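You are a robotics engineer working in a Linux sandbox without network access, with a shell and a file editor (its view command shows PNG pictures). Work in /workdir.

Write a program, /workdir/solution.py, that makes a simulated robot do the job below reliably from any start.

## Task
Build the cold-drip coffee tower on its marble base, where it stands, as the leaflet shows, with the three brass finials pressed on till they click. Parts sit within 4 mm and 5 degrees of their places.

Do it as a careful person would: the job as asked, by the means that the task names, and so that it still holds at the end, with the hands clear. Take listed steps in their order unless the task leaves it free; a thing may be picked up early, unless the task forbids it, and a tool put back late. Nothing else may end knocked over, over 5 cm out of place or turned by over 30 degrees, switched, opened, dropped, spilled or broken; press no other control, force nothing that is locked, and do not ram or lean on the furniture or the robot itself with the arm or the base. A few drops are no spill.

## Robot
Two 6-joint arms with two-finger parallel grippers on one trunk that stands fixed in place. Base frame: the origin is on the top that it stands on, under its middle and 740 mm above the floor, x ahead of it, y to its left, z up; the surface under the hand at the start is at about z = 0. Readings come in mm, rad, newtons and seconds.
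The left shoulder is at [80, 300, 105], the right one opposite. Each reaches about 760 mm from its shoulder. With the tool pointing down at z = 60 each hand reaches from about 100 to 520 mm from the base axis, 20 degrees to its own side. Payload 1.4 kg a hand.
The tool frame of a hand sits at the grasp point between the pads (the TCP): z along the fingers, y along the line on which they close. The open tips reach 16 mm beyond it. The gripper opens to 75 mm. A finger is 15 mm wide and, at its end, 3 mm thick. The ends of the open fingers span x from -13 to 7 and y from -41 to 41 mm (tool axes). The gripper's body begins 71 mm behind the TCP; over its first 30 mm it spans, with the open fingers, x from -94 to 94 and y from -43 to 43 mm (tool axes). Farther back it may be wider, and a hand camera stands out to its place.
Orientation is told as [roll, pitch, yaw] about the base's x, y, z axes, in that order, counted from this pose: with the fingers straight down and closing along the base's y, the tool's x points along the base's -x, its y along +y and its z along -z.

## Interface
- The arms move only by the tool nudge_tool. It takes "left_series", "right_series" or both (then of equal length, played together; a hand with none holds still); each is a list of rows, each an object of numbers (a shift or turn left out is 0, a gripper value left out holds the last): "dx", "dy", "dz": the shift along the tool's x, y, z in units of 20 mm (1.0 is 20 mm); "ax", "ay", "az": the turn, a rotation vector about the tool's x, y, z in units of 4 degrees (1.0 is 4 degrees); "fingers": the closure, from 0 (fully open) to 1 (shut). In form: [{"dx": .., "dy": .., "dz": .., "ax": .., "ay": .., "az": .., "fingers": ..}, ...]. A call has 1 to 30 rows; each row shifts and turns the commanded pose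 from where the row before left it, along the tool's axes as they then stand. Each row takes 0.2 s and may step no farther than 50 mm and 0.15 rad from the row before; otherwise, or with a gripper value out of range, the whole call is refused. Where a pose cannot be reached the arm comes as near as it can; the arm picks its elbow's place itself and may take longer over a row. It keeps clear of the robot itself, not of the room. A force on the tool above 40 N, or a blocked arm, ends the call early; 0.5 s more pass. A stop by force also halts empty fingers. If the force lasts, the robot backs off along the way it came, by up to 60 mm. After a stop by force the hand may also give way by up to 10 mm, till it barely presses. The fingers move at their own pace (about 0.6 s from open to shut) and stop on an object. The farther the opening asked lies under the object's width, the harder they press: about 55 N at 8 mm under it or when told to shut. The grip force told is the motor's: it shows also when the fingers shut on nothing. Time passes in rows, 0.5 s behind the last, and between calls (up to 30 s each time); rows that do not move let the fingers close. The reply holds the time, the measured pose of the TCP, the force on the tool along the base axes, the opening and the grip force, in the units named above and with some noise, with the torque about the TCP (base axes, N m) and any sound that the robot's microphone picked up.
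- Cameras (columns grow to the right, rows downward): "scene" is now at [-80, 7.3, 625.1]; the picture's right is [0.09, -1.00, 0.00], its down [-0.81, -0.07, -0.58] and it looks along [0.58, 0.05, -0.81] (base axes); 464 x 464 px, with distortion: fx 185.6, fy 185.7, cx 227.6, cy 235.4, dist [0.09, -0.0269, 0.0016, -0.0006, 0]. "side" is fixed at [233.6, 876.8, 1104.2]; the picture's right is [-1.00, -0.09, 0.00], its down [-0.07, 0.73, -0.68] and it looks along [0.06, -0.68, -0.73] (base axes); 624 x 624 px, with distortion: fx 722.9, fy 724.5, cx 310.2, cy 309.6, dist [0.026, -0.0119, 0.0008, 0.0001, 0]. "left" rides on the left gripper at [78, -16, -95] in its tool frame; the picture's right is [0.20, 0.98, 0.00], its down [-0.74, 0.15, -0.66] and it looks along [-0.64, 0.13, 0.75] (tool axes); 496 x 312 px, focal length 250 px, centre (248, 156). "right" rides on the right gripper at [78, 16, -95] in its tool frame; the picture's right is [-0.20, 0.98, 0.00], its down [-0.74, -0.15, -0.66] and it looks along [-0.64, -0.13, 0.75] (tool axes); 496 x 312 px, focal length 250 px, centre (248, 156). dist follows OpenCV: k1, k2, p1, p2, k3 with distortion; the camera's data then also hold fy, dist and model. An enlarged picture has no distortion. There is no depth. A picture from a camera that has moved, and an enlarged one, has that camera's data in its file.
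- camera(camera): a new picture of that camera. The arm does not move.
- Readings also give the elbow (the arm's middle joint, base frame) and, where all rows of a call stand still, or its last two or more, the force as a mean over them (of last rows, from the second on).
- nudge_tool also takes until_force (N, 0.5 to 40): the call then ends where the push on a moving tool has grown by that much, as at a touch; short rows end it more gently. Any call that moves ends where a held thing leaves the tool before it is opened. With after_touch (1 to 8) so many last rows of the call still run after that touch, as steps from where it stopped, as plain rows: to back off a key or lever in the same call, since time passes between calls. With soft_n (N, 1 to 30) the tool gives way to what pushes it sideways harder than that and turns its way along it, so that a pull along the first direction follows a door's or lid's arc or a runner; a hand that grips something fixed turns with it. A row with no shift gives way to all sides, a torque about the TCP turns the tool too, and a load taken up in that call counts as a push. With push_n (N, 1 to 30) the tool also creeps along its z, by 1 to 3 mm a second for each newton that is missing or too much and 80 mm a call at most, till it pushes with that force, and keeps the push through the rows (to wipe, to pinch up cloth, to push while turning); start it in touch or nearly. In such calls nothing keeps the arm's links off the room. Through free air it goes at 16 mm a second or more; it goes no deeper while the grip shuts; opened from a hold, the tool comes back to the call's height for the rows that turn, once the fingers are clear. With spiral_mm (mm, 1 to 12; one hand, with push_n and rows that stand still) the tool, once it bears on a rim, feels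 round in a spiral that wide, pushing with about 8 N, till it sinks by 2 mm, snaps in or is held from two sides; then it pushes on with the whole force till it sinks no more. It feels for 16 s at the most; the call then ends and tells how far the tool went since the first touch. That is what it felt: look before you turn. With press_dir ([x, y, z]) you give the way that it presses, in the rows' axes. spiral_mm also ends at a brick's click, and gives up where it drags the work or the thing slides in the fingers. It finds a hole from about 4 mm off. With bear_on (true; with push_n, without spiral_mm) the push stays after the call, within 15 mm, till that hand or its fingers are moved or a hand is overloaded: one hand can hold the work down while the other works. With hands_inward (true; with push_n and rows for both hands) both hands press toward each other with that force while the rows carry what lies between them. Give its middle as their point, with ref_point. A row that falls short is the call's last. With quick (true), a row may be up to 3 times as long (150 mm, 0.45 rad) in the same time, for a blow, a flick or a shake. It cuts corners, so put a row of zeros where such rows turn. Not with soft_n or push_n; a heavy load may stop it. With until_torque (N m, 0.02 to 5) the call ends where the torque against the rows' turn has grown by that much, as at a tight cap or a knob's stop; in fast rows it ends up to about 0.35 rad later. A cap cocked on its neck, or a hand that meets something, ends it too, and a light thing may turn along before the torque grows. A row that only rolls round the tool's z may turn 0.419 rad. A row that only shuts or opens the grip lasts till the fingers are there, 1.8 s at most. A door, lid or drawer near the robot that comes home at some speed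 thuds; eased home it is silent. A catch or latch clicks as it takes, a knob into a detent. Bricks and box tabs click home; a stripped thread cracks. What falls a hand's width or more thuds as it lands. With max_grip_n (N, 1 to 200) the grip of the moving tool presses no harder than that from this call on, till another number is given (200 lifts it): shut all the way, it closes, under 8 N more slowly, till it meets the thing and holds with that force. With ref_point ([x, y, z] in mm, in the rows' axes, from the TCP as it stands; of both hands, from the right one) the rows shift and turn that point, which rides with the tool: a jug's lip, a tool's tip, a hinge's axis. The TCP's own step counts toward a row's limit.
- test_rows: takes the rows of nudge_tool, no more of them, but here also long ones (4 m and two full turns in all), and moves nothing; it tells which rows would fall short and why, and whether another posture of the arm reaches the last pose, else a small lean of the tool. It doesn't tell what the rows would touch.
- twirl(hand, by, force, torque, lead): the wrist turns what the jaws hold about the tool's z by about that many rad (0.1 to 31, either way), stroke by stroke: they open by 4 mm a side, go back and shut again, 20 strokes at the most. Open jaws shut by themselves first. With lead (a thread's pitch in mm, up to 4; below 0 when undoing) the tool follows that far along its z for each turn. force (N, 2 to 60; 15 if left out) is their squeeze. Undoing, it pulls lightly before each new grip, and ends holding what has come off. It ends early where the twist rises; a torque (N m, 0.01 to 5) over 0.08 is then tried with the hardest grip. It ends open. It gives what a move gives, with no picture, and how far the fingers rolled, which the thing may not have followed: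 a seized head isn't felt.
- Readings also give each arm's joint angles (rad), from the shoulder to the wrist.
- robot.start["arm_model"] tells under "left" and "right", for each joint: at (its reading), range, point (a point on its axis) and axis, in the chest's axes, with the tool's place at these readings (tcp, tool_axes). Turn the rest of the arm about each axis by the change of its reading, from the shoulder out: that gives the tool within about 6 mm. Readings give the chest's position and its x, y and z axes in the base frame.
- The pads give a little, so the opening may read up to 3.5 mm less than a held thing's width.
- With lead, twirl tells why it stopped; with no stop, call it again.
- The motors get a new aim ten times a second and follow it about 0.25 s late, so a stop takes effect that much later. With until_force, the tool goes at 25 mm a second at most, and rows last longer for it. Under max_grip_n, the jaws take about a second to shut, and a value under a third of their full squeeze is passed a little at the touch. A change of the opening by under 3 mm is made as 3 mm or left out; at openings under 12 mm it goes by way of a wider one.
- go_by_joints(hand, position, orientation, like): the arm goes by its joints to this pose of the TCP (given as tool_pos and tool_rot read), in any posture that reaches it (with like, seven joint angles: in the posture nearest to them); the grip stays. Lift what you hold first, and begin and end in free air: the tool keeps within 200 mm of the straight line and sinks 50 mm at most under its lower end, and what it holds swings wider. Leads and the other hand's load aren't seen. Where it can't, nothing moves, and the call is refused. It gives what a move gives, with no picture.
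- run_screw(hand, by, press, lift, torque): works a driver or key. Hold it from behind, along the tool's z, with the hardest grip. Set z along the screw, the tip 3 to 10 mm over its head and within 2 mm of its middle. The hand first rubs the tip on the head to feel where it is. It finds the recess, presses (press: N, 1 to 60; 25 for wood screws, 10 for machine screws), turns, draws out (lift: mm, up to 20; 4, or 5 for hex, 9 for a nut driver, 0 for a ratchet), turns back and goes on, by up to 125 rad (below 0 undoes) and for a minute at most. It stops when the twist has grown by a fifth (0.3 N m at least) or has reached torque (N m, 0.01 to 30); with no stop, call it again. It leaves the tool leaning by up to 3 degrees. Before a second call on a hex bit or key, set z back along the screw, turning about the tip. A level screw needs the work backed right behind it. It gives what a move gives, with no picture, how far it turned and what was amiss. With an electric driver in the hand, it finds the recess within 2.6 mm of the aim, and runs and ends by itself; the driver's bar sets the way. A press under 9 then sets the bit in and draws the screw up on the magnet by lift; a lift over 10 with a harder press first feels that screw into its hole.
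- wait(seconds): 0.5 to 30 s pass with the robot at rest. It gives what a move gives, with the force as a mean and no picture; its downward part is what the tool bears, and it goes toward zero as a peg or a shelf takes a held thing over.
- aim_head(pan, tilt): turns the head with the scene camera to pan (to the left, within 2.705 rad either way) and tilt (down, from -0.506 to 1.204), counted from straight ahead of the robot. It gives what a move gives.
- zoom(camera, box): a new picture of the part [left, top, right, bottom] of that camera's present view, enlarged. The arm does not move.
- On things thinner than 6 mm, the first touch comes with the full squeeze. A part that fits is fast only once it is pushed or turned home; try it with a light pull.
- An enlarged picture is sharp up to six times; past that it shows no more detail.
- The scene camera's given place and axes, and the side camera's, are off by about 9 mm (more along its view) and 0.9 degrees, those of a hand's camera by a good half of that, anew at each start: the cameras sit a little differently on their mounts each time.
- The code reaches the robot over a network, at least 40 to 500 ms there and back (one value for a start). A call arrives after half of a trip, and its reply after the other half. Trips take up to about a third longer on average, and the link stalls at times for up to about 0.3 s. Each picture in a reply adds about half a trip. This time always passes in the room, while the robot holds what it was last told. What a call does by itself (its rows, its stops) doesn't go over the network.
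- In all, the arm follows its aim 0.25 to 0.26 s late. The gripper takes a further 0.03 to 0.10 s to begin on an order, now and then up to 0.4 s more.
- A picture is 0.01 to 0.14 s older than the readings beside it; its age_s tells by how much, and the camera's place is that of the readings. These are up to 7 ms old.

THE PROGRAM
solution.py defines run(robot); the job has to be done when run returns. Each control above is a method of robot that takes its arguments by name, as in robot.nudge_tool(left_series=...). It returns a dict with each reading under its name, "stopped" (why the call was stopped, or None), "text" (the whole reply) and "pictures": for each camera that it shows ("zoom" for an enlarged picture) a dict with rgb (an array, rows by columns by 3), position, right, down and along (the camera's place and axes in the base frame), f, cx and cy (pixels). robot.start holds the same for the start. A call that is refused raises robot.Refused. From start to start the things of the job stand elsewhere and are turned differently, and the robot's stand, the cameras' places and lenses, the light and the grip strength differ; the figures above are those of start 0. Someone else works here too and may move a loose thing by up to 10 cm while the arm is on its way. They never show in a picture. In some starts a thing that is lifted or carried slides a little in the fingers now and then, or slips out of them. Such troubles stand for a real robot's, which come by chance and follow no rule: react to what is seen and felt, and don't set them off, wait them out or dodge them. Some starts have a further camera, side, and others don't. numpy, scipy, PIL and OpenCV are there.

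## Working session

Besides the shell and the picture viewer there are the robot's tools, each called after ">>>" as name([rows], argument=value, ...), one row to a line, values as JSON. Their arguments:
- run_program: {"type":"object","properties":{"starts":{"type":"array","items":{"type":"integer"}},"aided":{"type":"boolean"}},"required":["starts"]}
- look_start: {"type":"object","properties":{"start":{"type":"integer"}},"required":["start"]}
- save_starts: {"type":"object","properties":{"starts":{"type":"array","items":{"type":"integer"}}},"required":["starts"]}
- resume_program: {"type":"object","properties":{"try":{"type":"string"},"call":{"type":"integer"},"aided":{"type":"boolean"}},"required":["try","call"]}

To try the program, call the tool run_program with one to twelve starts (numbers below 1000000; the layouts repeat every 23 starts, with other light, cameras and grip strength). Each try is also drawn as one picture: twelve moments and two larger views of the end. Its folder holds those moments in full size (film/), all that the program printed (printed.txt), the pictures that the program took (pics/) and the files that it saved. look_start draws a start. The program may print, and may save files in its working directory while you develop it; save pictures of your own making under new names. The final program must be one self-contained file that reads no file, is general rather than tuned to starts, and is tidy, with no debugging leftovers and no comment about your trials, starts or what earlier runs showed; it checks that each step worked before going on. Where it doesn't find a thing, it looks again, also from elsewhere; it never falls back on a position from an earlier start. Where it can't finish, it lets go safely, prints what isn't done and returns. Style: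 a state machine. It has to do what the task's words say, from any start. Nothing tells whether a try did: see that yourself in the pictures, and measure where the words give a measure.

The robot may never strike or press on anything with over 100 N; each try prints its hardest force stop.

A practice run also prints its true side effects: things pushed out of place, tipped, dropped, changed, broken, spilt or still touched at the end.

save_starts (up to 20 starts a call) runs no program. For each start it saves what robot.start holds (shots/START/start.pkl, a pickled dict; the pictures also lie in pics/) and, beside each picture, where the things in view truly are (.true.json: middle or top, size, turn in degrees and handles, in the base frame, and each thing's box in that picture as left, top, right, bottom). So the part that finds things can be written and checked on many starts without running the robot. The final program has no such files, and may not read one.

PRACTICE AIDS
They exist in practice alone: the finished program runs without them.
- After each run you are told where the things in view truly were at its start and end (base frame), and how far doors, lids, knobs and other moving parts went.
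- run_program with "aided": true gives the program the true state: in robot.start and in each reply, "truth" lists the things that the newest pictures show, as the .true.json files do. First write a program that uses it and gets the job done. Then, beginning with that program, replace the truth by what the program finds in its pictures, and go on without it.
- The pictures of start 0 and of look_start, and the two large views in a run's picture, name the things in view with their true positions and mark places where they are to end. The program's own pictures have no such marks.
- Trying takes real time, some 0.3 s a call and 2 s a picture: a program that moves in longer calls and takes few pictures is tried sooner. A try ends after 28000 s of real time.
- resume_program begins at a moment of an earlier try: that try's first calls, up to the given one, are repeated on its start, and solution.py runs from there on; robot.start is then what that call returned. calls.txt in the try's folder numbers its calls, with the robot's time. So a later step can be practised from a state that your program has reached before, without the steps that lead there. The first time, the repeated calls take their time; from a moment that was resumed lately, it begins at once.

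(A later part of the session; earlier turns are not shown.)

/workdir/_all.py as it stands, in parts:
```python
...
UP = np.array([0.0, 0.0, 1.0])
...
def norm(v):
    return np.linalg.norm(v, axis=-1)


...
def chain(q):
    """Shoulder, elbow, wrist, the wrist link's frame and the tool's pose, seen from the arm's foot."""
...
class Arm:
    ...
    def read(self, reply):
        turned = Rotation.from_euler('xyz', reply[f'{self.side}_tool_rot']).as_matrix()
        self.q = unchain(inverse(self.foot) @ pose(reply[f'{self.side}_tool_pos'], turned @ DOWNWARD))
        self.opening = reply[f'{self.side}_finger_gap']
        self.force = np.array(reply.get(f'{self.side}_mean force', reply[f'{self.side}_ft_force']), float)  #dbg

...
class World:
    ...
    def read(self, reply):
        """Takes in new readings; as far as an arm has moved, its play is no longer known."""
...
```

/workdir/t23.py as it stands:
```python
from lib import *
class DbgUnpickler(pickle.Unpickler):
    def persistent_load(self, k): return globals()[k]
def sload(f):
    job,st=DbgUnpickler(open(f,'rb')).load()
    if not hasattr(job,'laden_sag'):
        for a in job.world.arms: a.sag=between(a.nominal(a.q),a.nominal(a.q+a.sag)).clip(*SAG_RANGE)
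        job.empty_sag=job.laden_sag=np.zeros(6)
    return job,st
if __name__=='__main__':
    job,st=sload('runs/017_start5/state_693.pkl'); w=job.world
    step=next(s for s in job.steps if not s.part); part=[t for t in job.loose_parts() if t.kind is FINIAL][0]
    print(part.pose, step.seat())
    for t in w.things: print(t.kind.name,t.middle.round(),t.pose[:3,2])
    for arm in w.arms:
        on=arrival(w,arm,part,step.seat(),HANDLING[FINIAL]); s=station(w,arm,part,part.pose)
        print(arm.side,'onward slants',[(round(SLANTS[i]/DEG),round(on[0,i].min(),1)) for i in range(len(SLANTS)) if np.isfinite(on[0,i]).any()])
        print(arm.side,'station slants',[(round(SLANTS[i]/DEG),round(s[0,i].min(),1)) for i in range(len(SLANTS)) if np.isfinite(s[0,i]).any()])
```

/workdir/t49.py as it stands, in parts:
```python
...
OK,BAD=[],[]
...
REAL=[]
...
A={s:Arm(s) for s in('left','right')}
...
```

```bash
cd /workdir && cat > t50.py <<'EOF'
exec(open('t49.py').read().split("if __name__=='__main__':\n  print(len(OK)")[0])
from scipy.optimize import minimize
ok=np.array([q for s,q in OK]); sg=np.array([A[s].sign for s,q in OK])
bad=np.array([q for s,q,_,_ in BAD]+[q for s,q,_,_ in REAL]); sb=np.array([A[s].sign for s,*_ in BAD]+[A[s].sign for s,*_ in REAL])
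def segd(a,b,c,d,n=12):
    s=np.linspace(0,1,n)[:,None,None]; P=a*(1-s)+b*s
    u=d-c; t=np.clip(((P-c)*u).sum(-1)/np.maximum((u*u).sum(-1),1e-9),0,1); return norm(P-c-t[...,None]*u).min(0)
def table(q,sg):
    sh,el,wr,kn,tool=chain(q); k=kn[:,:3,3]; z=0*k
    def tp(*p): return (tool[:,:3,:3]@np.array(p,float))+tool[:,:3,3]
    cam=tp(78,0,-95)-16*sg[:,None]*tool[:,:3,1]
    hands={'wr-kn':(wr,k),'kn-tcp':(k,tp(0,0,0)),'wr-tcp':(wr,tp(0,0,0)),'axis':(k,tp(-44,0,-70)),'axisfull':(k,tp(-44,0,0)),'tcpline':(tp(0,0,-166),tp(0,0,0)),'tcp':(tp(0,0,0),)*2,'cam':(cam,cam),'bar':(tp(-94,0,-86),tp(94,0,-86)),'bar2':(tp(-94,0,-86),tp(0,0,-86)),'fore':(el,wr)}
    bodies={'foot':(z,z+105*UP),'footlow':(z,z),'sh':(sh,sh),'upper':(sh,el)}
    return {(h,b):segd(*hands[h],*bodies[b]) for h in hands for b in bodies if (h,b) not in(('fore','upper'),)}
To,Tb=table(ok,sg),table(bad,sb)
left=np.ones(len(bad),bool)
for r in range(6):
    res=sorted((((Tb[k]<np.percentile(To[k],0.3))&left).sum(),k,np.percentile(To[k],[0,0.3,2]).round()) for k in To)[::-1]
    print(left.sum(),res[:4]); k=res[0][1]; left&=~(Tb[k]<np.percentile(To[k],0.3))
print(left.sum(),left[-3:])
EOF
python t50.py
```

```text
243 [(np.int64(33), ('cam', 'upper'), array([50., 55., 63.])), (np.int64(23), ('cam', 'sh'), array([51., 60., 70.])), (np.int64(23), ('bar', 'upper'), array([31., 37., 47.])), (np.int64(15), ('bar', 'sh'), array([37., 44., 57.]))]
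210 [(np.int64(10), ('cam', 'footlow'), array([ 62.,  97., 112.])), (np.int64(10), ('bar', 'footlow'), array([55., 78., 96.])), (np.int64(8), ('cam', 'sh'), array([51., 60., 70.])), (np.int64(8), ('axisfull', 'footlow'), array([ 60.,  92., 120.]))]
200 [(np.int64(8), ('cam', 'sh'), array([51., 60., 70.])), (np.int64(7), ('bar', 'sh'), array([37., 44., 57.])), (np.int64(7), ('axisfull', 'footlow'), array([ 60.,  92., 120.])), (np.int64(6), ('axisfull', 'foot'), array([ 52.,  86., 100.]))]
192 [(np.int64(7), ('axisfull', 'footlow'), array([ 60.,  92., 120.])), (np.int64(6), ('axisfull', 'foot'), array([ 52.,  86., 100.])), (np.int64(6), ('axis', 'footlow'), array([103., 119., 141.])), (np.int64(5), ('wr-tcp', 'footlow'), array([ 49.,  87., 120.]))]
185 [(np.int64(4), ('wr-kn', 'sh'), array([67., 75., 89.])), (np.int64(4), ('kn-tcp', 'upper'), array([64., 72., 84.])), (np.int64(4), ('kn-tcp', 'sh'), array([64., 72., 84.])), (np.int64(4), ('bar2', 'foot'), array([61., 74., 98.]))]
181 [(np.int64(4), ('bar2', 'foot'), array([61., 74., 98.])), (np.int64(4), ('bar', 'sh'), array([37., 44., 57.])), (np.int64(3), ('wr-kn', 'footlow'), array([122., 137., 166.])), (np.int64(3), ('tcp', 'upper'), array([ 72.,  95., 108.]))]
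177 [ True  True  True]
```

```bash
cd /workdir && sed -n 236,300p runs/020_start68/log.txt | cut -c1-170; echo ....; sed -n 640,690p runs/020_start68/log.txt | cut -c1-170; echo ....; sed -n 445,475p runs/020_start63/log.txt | cut -c1-170
```

```text
   v077 r lock 0.77 marble:0.76 long:0.87
   offset [ 0.5 -0.3 -0.6] [-0.1  0.2 -0. ] F [ 0.75 -0.16  0.18] doubt 0.36
[CHOOSE] t=530 cpu=132 call=256
long post 2 left cost 0.9 slant 60 from [426. 193.  78.] [ 0.01 -0.    1.  ] rest False
[REACH] t=530 cpu=132 call=256
   v078 l lock 0.76 marble:0.74 carafe:0.72 long:0.88 mat:0.76 shelf:0.84 brew:0.85 water:0.68
[GRASP] t=543 cpu=134 call=260
   steer [ 1.1 -0.8  1.3] [-0.1  0.3 -0. ]
   steer [ 20.9  -6.1 -11.1] [-0.1  0.3 -0. ]
   v079 l lock 0.78 long:0.87
   steer [14.2 -3.  -7.6] [-0.2 -0.3  0.1]
   steer [ 0.5 -0.9 -0.7] [-0.1 -0.1 -0. ]
   steer [-0.6 -0.3 -1. ] [-0.1  0.1  0.1]
   gap 17.7 for 18.6
   steer [ 0.  0. 25.] [0. 0. 0.]
   steer [1.4 0.2 3.8] [-0.2 -0.9 -0. ]
   v080 l lock 0.76 long:0.77
   in hand [ 0.1 -0.2 -0.1] [-0.1 -0.5 -0.1] gap 17.7
[CARRY] t=554 cpu=134 call=269
   v081 l lock 0.72 long:0.76 marble:0.69
   v082 r lock 0.78 marble:0.70 long:0.87
   offset [ 0.8  1.7 23. ] [ 0.4 -0.3  0.1] F [-0.48  0.66 -0.82] doubt 0.31
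[SEAT] t=564 cpu=136 call=275
   steer [-0.4 -1.1 -6. ] [-0.4  0.3 -0.1]
   steer [ 0.7  0.  -0.2] [ 0.  -0.1 -0.1]
   v083 l lock 0.73 marble:0.71 long:0.74
   v084 r lock 0.78 marble:0.70 long:0.86
   offset [-0.7 -0.3 16.7] [-0.1  0.1  0.1] F [ 0.27  0.06 -0.27] doubt 0.26
   steer [ 0.6  0.3 -2.7] [ 0.1 -0.1 -0.1]
   steer [ 0.1 -0.1 -0.3] [-0.  -0.2  0. ]
   aim 9.2 reads [ 0.3 -0.7 10.3] [-0.1 -0.  -0.2] F [-0.3  0.2 -0.9]
   aim 4.2 reads [1.5 0.2 9.7] [-0.1 -0.4  0.1] F [-1.9  0.8  2.7]
   aim -0.8 reads [ 2.  -1.2  9.6] [-0.3 -0.8 -0.1] F [-2.5  1.8  5.3]
   push 0.75 reads [-0.6 -0.4  9.9] [ 0.2  0.4 -0.1] F [ 0.  -0.6 -0.3]
   push 1.5 reads [-0.8 -1.5 10.5] [0.  0.4 0.1] F [ 0.7 -0.4  0.7]
   push 3 reads [-2.5  1.  10.3] [ 0.2  0.4 -0. ] F [-1.  -0.2  1.3]
   push 4.5 reads [-3.5  1.6 10.1] [ 0.5  0.8 -0.1] F [0.4 0.7 3.6]
   push 6 reads [-4.   2.1 10. ] [0.6 0.7 0.4] F [0.8 0.  4.6]
SETBACK long post 2 the part does not go into its place
[RECOVER] t=600 cpu=137 call=288
   v085 l lock 0.72 long:0.76
[CARRY] t=605 cpu=137 call=292
   v086 l lock 0.75 marble:0.73 long:0.71
   v087 r lock 0.74 marble:0.76 long:0.87
   offset [-1.5  0.7 25.1] [ 0.3 -0.1  0.2] F [-0.23  0.33 -0.47] doubt 0.45
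[SEAT] t=621 cpu=139 call=299
   steer [ 1.6 -0.3 -8.1] [-0.3  0.1 -0.2]
   steer [ 0.9 -0.2 -0.5] [-0.1 -0.2 -0.1]
   v088 l lock 0.75 marble:0.74 long:0.70
   v089 r lock 0.74 marble:0.77 long:0.88
   offset [-0.8  0.3 17.3] [ 0.1  0.1 -0.1] F [-0.15 -0.29 -0.17] doubt 0.37
   steer [ 0.8 -0.1 -3.4] [-0.1 -0.1  0.1]
   steer [-0.1 -0.1  0.1] [-0.2 -0.2  0.1]
   aim 8.9 reads [-0.1  0.4  9.6] [ 0.1  0.1 -0. ] F [-0.1  0.5  0.1]
   aim 3.9 reads [0.2 0.2 4.1] [ 0.1  0.2 -0. ] F [ 0.1  0.3 -0.1]
   aim -3.2 reads [ 0.6 -0.3  0. ] [-0.5  0.1  0.1] F [-2.5  1.2  4. ]
   v090 l lock 0.76 marble:0.77 long:0.76
   v091 r lock 0.73 marble:0.75 long:0.88
   offset [ 0.6 -0.3 -0.5] [-0.1  0.1 -0. ] F [-1.55  1.26  2.73] doubt 0.43
[RELEASE] t=632 cpu=141 call=310
[CHECK] t=638 cpu=141 call=313
   v092 l lock 0.75 marble:0.74 long:0.81
   v093 r lock 0.74 marble:0.75 long:0.87
   offset [ 0.5 -0.1 -0.3] [ 0.1  0.3 -0. ] F [ 0.42 -0.17  0.11] doubt 0.39
[CHOOSE] t=639 cpu=142 call=316
....
   steer [ 0.  0. 35.] [0. 0. 0.]
   steer [ 2.6 -4.8 14.3] [-1.9 -1.1 -0.1]
   steer [ 0.6 -1.3  6.1] [-0.7 -0.5  0. ]
   v184 l lock 0.73 shelf:0.88
   in hand [1.9 1.  1.1] [ 0.1  0.3 -0.3] gap 54.3
[CARRY] t=1202 cpu=208 call=663
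   v185 l lock 0.81 shelf:0.89 short:0.84 short:0.85 short:0.83
   v186 r lock 0.81 shelf:0.87 short:0.81 short:0.81 shelf:0.84 short:0.87
   offset [-0.6 -1.4 37.9] [-0.4  0.4 -0.1] F [-0.23  0.4  -0.95] doubt 0.86
[SEAT] t=1222 cpu=210 call=670
   steer [  0.5   1.2 -11.4] [ 0.4 -0.4  0.1]
   steer [-1.   1.2 -0.6] [ 0.3 -0.7 -0. ]
   v187 l lock 0.78 shelf:0.87 short:0.82 short:0.81 short:0.80
   v188 r lock 0.8 shelf:0.86 short:0.79 short:0.84 shelf:0.88
   offset [ 0.3 -0.1 28.2] [-0.1 -0.1  0.1] F [ 0.92 -0.39 -0.15] doubt 0.79
   steer [-0.3  0.1 -4.2] [ 0.1  0.1 -0.1]
   steer [ 0.3 -0.2 -1. ] [0.4 0.  0.1]
   aim 19.8 reads [-0.3 -1.1 20.9] [-0.3 -0.1 -0.2] F [ 0.1 -1.5  0.4]
   aim 14.8 reads [ 0.6 -1.  20.7] [-0.6 -0.8 -0.1] F [ 0.1 -0.9  1.1]
   aim 9.8 reads [ 2.4 -2.7 20.7] [-1.3 -1.6 -0.2] F [-1.1  0.9 -0.9]
   push 0.75 reads [-0.  -1.4 21.1] [0.3 0.6 0. ] F [ 0.1 -0.5 -0.5]
   push 1.5 reads [-1.1 -1.3 21.1] [0.4 0.8 0. ] F [ 0.5 -0.3  0.9]
   push 3 reads [-1.1 -0.5 20.8] [0.4 0.6 0.1] F [-0.1  0.3  0.6]
   push 4.5 reads [-0.2 -1.3 20.2] [0.4 0.8 0.1] F [ 1.1 -0.5  2.7]
   push 6 reads [ 0.1 -1.  20. ] [0.6 0.8 0.2] F [-0.1 -0.5  3.9]
SETBACK upper shelf the part does not go into its place
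[RECOVER] t=1259 cpu=212 call=684
   v189 l lock 0.79 shelf:0.86
[CARRY] t=1264 cpu=214 call=688
   v190 l lock 0.7 shelf:0.84 mat:0.70
[SEAT] t=1280 cpu=215 call=692
   steer [ -0.3  -0.1 -12.5] [ 0.3 -0.  -0.2]
   steer [-0.2 -1.2 -3.7] [ 0.4  0.1 -0.1]
   v191 l lock 0.75 shelf:0.82 mat:0.75
   v192 r lock 0.85 
   offset [-0.4  1.2  7.5] [-0.1  0.1  0.2] F [ 0.19  0.03 -0.76] doubt 0.85
   steer [ 0.2 -1.1 -4.6] [ 0.1 -0.1 -0.2]
   steer [-0.2 -0.8 -0.6] [-0.3  0.1  0. ]
   steer [-0.   0.9 -0. ] [0.1 0.1 0.2]
   steer [-0.8  0.6 -0.2] [0.1 0.  0.1]
   aim -1.6 reads [-0.2 -0.6 -1.5] [-0.3 -0.1  0.2] F [-0.1 -0.3 -0.3]
   v193 l lock 0.72 shelf:0.84 mat:0.72
   v194 r lock 0.85 
   offset [-0.4  1.  -1.4] [0.1 0.  0.3] F [-0.04  0.25 -0.38] doubt 1.18
[RELEASE] t=1292 cpu=216 call=705
[CHECK] t=1298 cpu=216 call=708
   v195 l lock 0.73 shelf:0.83 mat:0.78
   v196 r lock 0.85 
   offset [-0.4 -2.5 -6.5] [-5.2 -2.6 -0.5] F [ 0.23  0.03 -0.25] doubt 0.65
[CHOOSE] t=1299 cpu=217 call=711
upper shelf left cost 3.7 slant 45 from [209.  47.   6.] [ 0.01 -0.    1.  ] rest False
....
   steer [ 1.9 -1.2  5. ] [-1.1 -0.5  0.1]
   v119 l lock 0.79 short:0.79
   in hand [ 0.6  0.3 -1.8] [-0.3  0.3  0.2] gap 17.7
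[CARRY] t=751 cpu=154 call=441
   v120 l lock 0.85 short:0.62
   v121 r lock 0.78 short:0.75 shelf:0.73 long:0.24
   offset [ 1.6 -2.1 30.6] [-0.8 -0.9 -0.5] F [-0.46  0.21  0.8 ] doubt 0.63
[SEAT] t=766 cpu=156 call=448
   steer [ -0.4   1.  -13.6] [0.8 0.9 0.5]
   steer [ -2.8   3.6 -13.6] [1.5 2.  0.5]
   v122 l lock 0.83 short:0.63
   v123 r lock 0.79 short:0.73 shelf:0.66 long:0.30
   offset [ 3.6 -3.7 30.2] [-1.4 -1.6  0. ] F [-1.48  0.42  1.71] doubt 0.58
SETBACK short post 1 what is to bear the part is not as it was
[RECOVER] t=770 cpu=157 call=453
   v124 l lock None short:0.65
[CARRY] t=775 cpu=157 call=457
   v125 l lock 0.84 short:0.64
   WIDE short post 0.66 0.86 [  2.   -0.2 -19.1] [-2.3 -2.7 -0. ]
   v126 r lock 0.76 shelf:0.83 short:0.86
   offset [ 5.4 -3.1 11.8] [-2.7 -2.8 -0.2] F [ 0.84 -0.47  1.18] doubt 2.11
   v127 r lock 0.84 shelf:0.87 short:0.87
   offset [ 5.4 -6.1 12.1] [-3.1 -2.8 -0.4] F [ 0.53 -0.24  1.35] doubt 0.55
[SEAT] t=795 cpu=159 call=467
   steer [-0.6  0.8  5.1] [3.1 2.8 0.4]
   steer [ 1.  -2.   5.3] [-0.3 -0.6  0.1]
   v128 l lock 0.83 short:0.88
   v129 r lock 0.85 shelf:0.87 short:0.88 long:0.89
   offset [-0.2  0.9 15.4] [0.4 0.2 0.4] F [-0.59  0.38 -1.13] doubt 0.73
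   steer [-0.1 -0.2 -1.4] [-0.4 -0.2 -0.4]
   steer [-0.9 -0.   1.3] [-0.2 -0.3 -0.2]
```

```bash
cd /workdir && grep -H "WIDE\|RESPIN\|RELOCK" runs/020_*/log.txt | sed 's/runs.020_start//; s/.log.txt//' | cut -c1-140; echo; grep -c "push " runs/020_*/log.txt | tr '\n' ' '; grep -h "press " runs/020_*/log.txt | awk '{print $2,$3}' | sort | uniq -c
```

```text
48:   WIDE water tank 0.68 0.82 [-0.7  0.3 -0.5] [ 0.1 -0.3  0. ]
57:   WIDE water tank 0.66 0.81 [-0.1 -1.  -5.3] [-0.3 -0.2  0. ]
60:   WIDE long post 0.71 0.81 [-1.2  0.6  0.7] [ 1.1  2.4 -0. ]
60:   WIDE long post 0.52 0.69 [-9.6  8.2 -1.1] [-3.5 -3.2 -0. ]
60:   WIDE long post 0.38 0.88 [ 6.5 -9.3  1.3] [4.3 1.7 0.2]
60:   WIDE short post 0.63 0.76 [ 0.8 -0.9 -1.1] [ 2.   3.1 -0. ]
60:   WIDE short post 0.68 0.82 [-0.6  0.3 -0.1] [ 0.5  1.1 -0. ]
62:   WIDE carafe 0.45 0.61 [-7.3 -0.8 -1.6] [ 0.6 -0.4 -0. ]
63:   WIDE short post 0.66 0.86 [  2.   -0.2 -19.1] [-2.3 -2.7 -0. ]
63:   WIDE short post 0.7 0.83 [-0.5  0.5  0.4] [ 2.6 -1.3 -0.1]
63:   WIDE shelf 0.35 0.84 [ 0.4 -2.5  4.9] [ 1.9 -3.6  2.2]
63:   WIDE water tank 0.67 0.82 [-1.5 -1.1 -0.5] [-0.  -0.1  0. ]
65:   WIDE long post 0.62 0.77 [-12.2  10.2   4.5] [ 6.6  8.1 -0.1]
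65:   WIDE long post 0.38 0.82 [  9.7 -13.6  -1.1] [-6.6 -7.9 -0.2]
65:   WIDE short post 0.69 0.84 [-0.1 -0.  -0.1] [ 0.   1.2 -0. ]
67:   WIDE water tank 0.65 0.78 [-2.9 -0.  -1.2] [0.6 1.4 0. ]

runs/020_start46/log.txt:7 runs/020_start48/log.txt:8 runs/020_start56/log.txt:14 runs/020_start57/log.txt:7 runs/020_start59/log.txt:13 runs/020_start60/log.txt:8 runs/020_start62/log.txt:13 runs/020_start63/log.txt:14 runs/020_start64/log.txt:11 runs/020_start65/log.txt:6 runs/020_start67/log.txt:7 runs/020_start68/log.txt:10      36 19.0 snap
```

View /workdir/runs/020_start68/film.png

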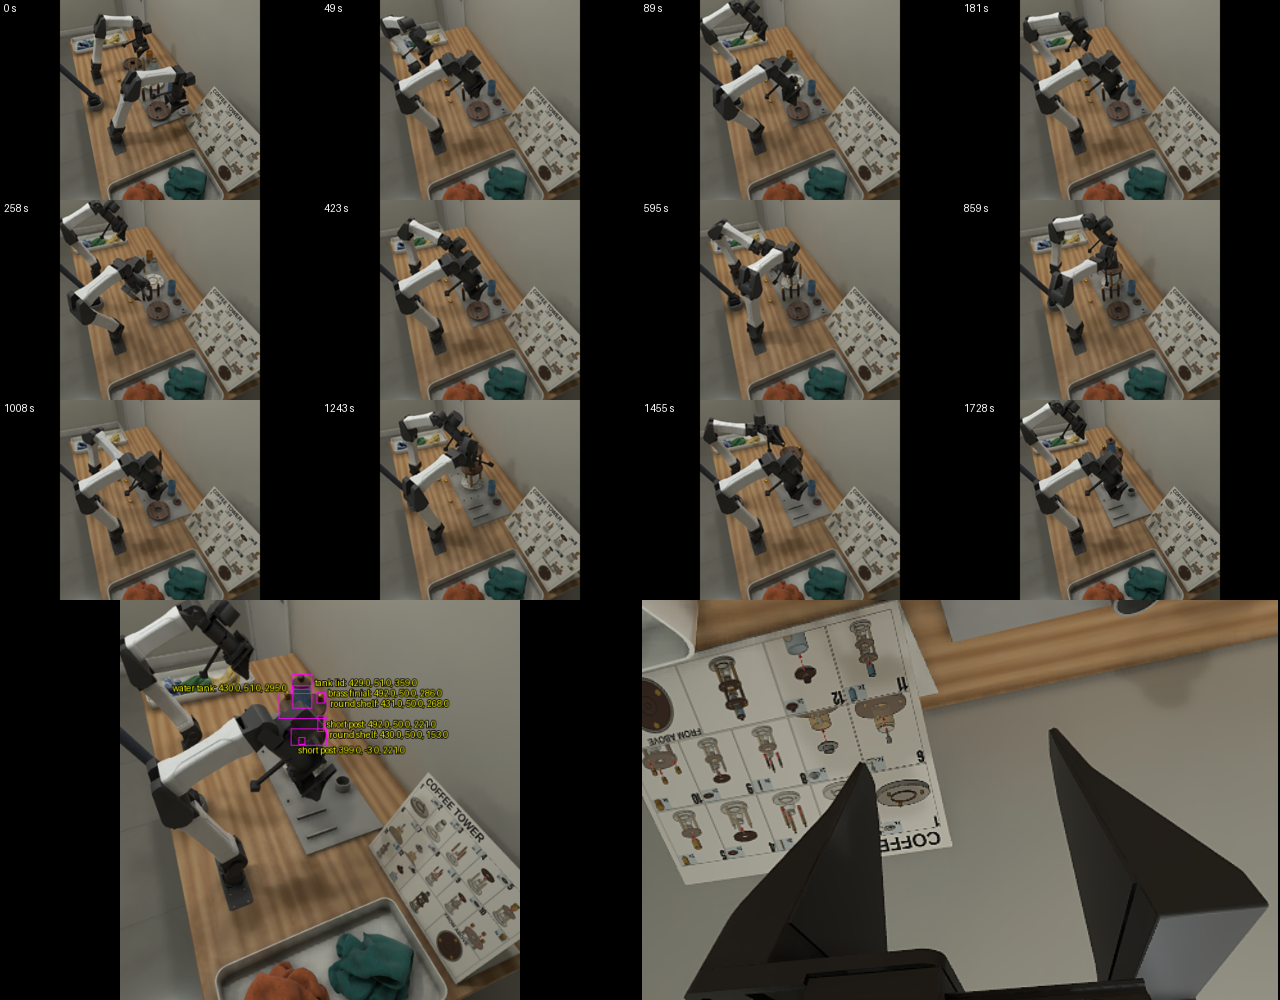

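```bash
cd /workdir && for s in 60 65; do grep -n -B4 -A6 "WIDE long post 0.[56]2" runs/020_start$s/log.txt | cut -c1-150; echo; done; sed -n '/^class Outline/,$p' src/d_view.py
```

```text
225-   steer [ 0.3 -0.7  3.8] [-0.4 -0.8 -0. ]
226-   v062 l lock 0.67 long:0.75
227-   in hand [ 0.9  0.2 -0.2] [-0.1 -0.9  0.3] gap 17.7
228-[CARRY] t=454 cpu=121 call=214
229:   WIDE long post 0.52 0.69 [-9.6  8.2 -1.1] [-3.5 -3.2 -0. ]
230-   v063 l lock 0.71 long:0.69 marble:0.75
231-   v064 r lock 0.73 marble:0.68 long:0.45
232-   offset [-7.9  8.  23.2] [-3.1 -3.4  0.1] F [ 0.02  0.02 -0.5 ] doubt 1.81
233-   WIDE long post 0.38 0.88 [ 6.5 -9.3  1.3] [4.3 1.7 0.2]
234-   v065 r lock 0.73 marble:0.76 long:0.88
235-   offset [-1.9 -1.6 23.9] [ 1.1 -1.6  0.2] F [ 0.12  0.33 -0.32] doubt 2.03

224-   steer [ 0.2 -0.4 -0.9] [-0.1 -0.1 -0.1]
225-   aim 9.9 reads [ 0.4 -0.  10.1] [0.  0.1 0.1] F [ 0.  -0.6 -0.2]
226-   aim 4.9 reads [-0.3  0.3  5.2] [0.  0.1 0.1] F [ 0.3  1.1 -0.3]
227-   aim -3.4 reads [ 0.7  0.4 -0.9] [-0.  -0.1  0. ] F [-1.4  0.4  4.2]
228:   WIDE long post 0.62 0.77 [-12.2  10.2   4.5] [ 6.6  8.1 -0.1]
229-   v065 l lock 0.72 marble:0.70 long:0.77
230-   WIDE long post 0.38 0.82 [  9.7 -13.6  -1.1] [-6.6 -7.9 -0.2]
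231-   v066 r lock 0.66 long:0.82 marble:0.72
232-   offset [-1.1 -3.6  2.1] [ 0.2 -0.4 -0.3] F [-1.5   1.89  3.56] doubt 0.52
233-   v067 r lock 0.72 long:0.80 marble:0.80
234-   offset [ 0.3 -3.2  2.5] [ 0.3  0.  -0.2] F [-0.96  1.56  2.67] doubt 0.76

class Outline:
    """The edge points that a thing of this kind and pose shows in a view, and how they move with its twist."""

    def __init__(self, view, kind, T, hidden, pitch=5):
        local_eye = apply(inverse(T), view.eye[None])[0]
        rows = kind.edges(local_eye, pitch / view.focal)
        rows = rows[view.frames(apply(T, rows[:, :3]))]
        rows = rows[~kind.hides(local_eye, rows[:, :3])]
        rows = rows[~hidden(apply(T, rows[:, :3]))]
        self.view, self.points = view, apply(T, rows[:, :3])
        self.pixels, depth = view.project(self.points)
        self.scale = view.focal / depth
        flow = view.flow(self.points)
        tangents = unit(np.einsum('nij,nj->ni', flow, rows[:, 3:] @ T[:3, :3].T))
        self.normals = tangents[:, ::-1] * [-1, 1]
        self.drift = flow @ motion(self.points, T[:3, 3])
        self.jacobian = np.einsum('ni,nij->nj', self.normals, self.drift)

    def __len__(self):
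        return len(self.points)

    def doubt(self, covariance):
        """How many pixels the edges may be off."""
        return math.sqrt(np.mean(np.sum(self.jacobian @ covariance * self.jacobian, 1)))

    def search(self, covariance):
        """The twist, among those that the covariance allows, that lays the outline best on the picture's edges."""
        root, doubt = np.linalg.cholesky(covariance), self.doubt(covariance)
        some = slice(0, None, 1 + len(self) // 300)
        layers, count = direction_layers(self.normals[some]), int(np.clip(200 * doubt, 1500, 5000))
        best, width = np.zeros((1, 6)), 1.4
        while width * doubt > 1.5:
            blur = power_of_two(width * doubt / 6)
            tries = best[CHANCE.integers(len(best), size=count)] + width * CHANCE.standard_normal((count, 6))
            tries[:len(best)] = best
            pixels = self.pixels[some] + np.tensordot(tries @ root.T, self.drift[some], (1, 2))
            score = self.view.lookup(self.view.edge_maps(blur), layers, pixels).mean(1)
            best = tries[np.argsort(np.sum(tries ** 2, 1) * 0.004 * score.max() - score)[:count // 75]]
            width *= 0.45
        return root @ best[0]

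    def equations(self, peaks, step, looseness):
        """Information matrix and vector for the twist, and the edges' support, when the outline moves by step."""
        offsets, strengths = peaks
        noise = np.hypot(0.8, 0.15 * self.scale)
        near = strengths * np.exp(-0.5 * ((offsets - (self.jacobian @ step)[:, None]) / (looseness * noise)[:, None]) ** 2)
        total = near.sum(1)
        found, belief = np.sum(near * offsets, 1) / np.maximum(total, 1e-9), total / (total + 0.12)
        weighted = self.jacobian.T * (belief / noise ** 2 * min(1, 60 / len(self)))
        return weighted @ self.jacobian, weighted @ found, belief.mean()

    def peaks(self, looseness):
        return self.view.peaks(self.pixels, self.normals, int(3 * looseness * math.hypot(0.8, 0.15 * self.scale.max())) + 1)


def edge_match(sights, kind, T, shifts, blur):
    """How well a thing's edges lie on those of the views, blurred by so many mm, for each of the shifts."""
    total, count = np.zeros(len(shifts)), 30
    for view, hidden in sights:
        outline = Outline(view, kind, T, hidden, 6)
        maps = view.edge_maps(power_of_two(blur * view.focal / norm(view.eye - T[:3, 3])))
        pixels = outline.pixels + np.tensordot(shifts, outline.drift[..., :3], (1, 2))
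        total += view.lookup(maps, direction_layers(outline.normals), pixels).sum(1)
        count += len(outline)
    return total / count


@dataclass
class Fit:
    """The twist that lays a thing on its edges in pictures, as information about that twist."""
    step: np.ndarray
    information: np.ndarray
    evidence: np.ndarray
    support: float
    count: int


def fit_edges(sights, kind, T, covariance, step):
    """Fits a thing's pose to its edges. sights pairs each view with a test for hidden points; None if too few show."""
    prior = np.linalg.inv(covariance)
    for looseness in (2.5, 1.6, 1, 1):
        outlines = [Outline(view, kind, twist(T, step), hidden) for view, hidden in sights]
        outlines = [outline for outline in outlines if len(outline) > 11]
        if not outlines:
            return None
        peaks, extra = [outline.peaks(looseness) for outline in outlines], np.zeros(6)
        counts = [len(outline) for outline in outlines]
        for _ in range(3):
            matrices, vectors, supports = zip(*(o.equations(p, extra, looseness) for o, p in zip(outlines, peaks)))
            information, evidence = sum(matrices), sum(vectors)
            extra = np.linalg.solve(information + prior, evidence - prior @ step)
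        evidence = evidence + information @ step
        step = step + extra
    return Fit(step, information, evidence, np.average(supports, weights=counts), sum(counts))
```

```bash
cd /workdir && for f in runs/018_*/log.txt runs/017_*/log.txt runs/016_*/log.txt; do awk -v f=$f '/^\[/{st=$1} /WIDE/{print substr(f,6,11), st, $0}' $f; done 2>/dev/null | cut -c1-130; sed -n 1,120p src/a_geometry.py | grep -n -A8 "def spread\|def transfer"
```

```text
018_start24 [CARRY]    WIDE carafe 0.45 0.71 [-4.6 -3.8 -0.3] [-1.3  0.2  0. ]
018_start24 [SEAT]    WIDE short post 0.69 0.8 [-0.6  0.2 -0.2] [-0.2  1.5  0. ]
018_start27 [SEAT]    WIDE carafe 0.67 0.77 [ 1.4  3.2 -0.9] [-0.3 -0.3 -0. ]
018_start29 [CARRY]    WIDE shelf 0.34 0.82 [ 0.1 -1.9  5.9] [ 2.9 -3.9  0.7]
018_start30 [CHECK]    WIDE brew cup 0.47 0.84 [-0.9  1.5  0.4] [-0.8 -1.1  0. ]
018_start31 [SEAT]    WIDE carafe 0.66 0.78 [-1.8 -2.4 -1.7] [-2.5  3.  -0. ]
018_start36 [CARRY]    WIDE short post 0.63 0.77 [-0.6  4.8 -9. ] [ 0.9 -0.7 -0. ]
018_start38 [GRASP]    WIDE water tank 0.55 0.85 [  1.6   1.  -23.9] [ 0.6 -1.4  0. ]
018_start43 [CHECK]    WIDE brew cup 0.56 0.8 [-1.7  3.6  0.7] [ 0.3 -0.7 -0. ]
018_start44 [REACH]    WIDE carafe 0.43 0.78 [-13.9  21.3   0. ] [-1.7 -1.3  0. ]
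018_start44 [RECOVER]    WIDE short post 0.74 0.88 [ -0.7   0.9 -12.4] [ 1.   1.2 -0. ]
109:def transfer(origin, point):
110-    """The matrix that restates a twist about the origin as a twist about the point."""
111-    return np.vstack([motion(point[None], origin)[0], np.eye(6)[3:]])
112-
113-
114:def spread(shift, tilt, rise=None, spin=None):
115-    """The covariance of a twist; rise and spin are its parts along and about z."""
116-    rise = shift if rise is None else rise
117-    spin = tilt if spin is None else spin
118-    return np.diag(np.square([shift, shift, rise, tilt, tilt, spin]))
119-
120-
```

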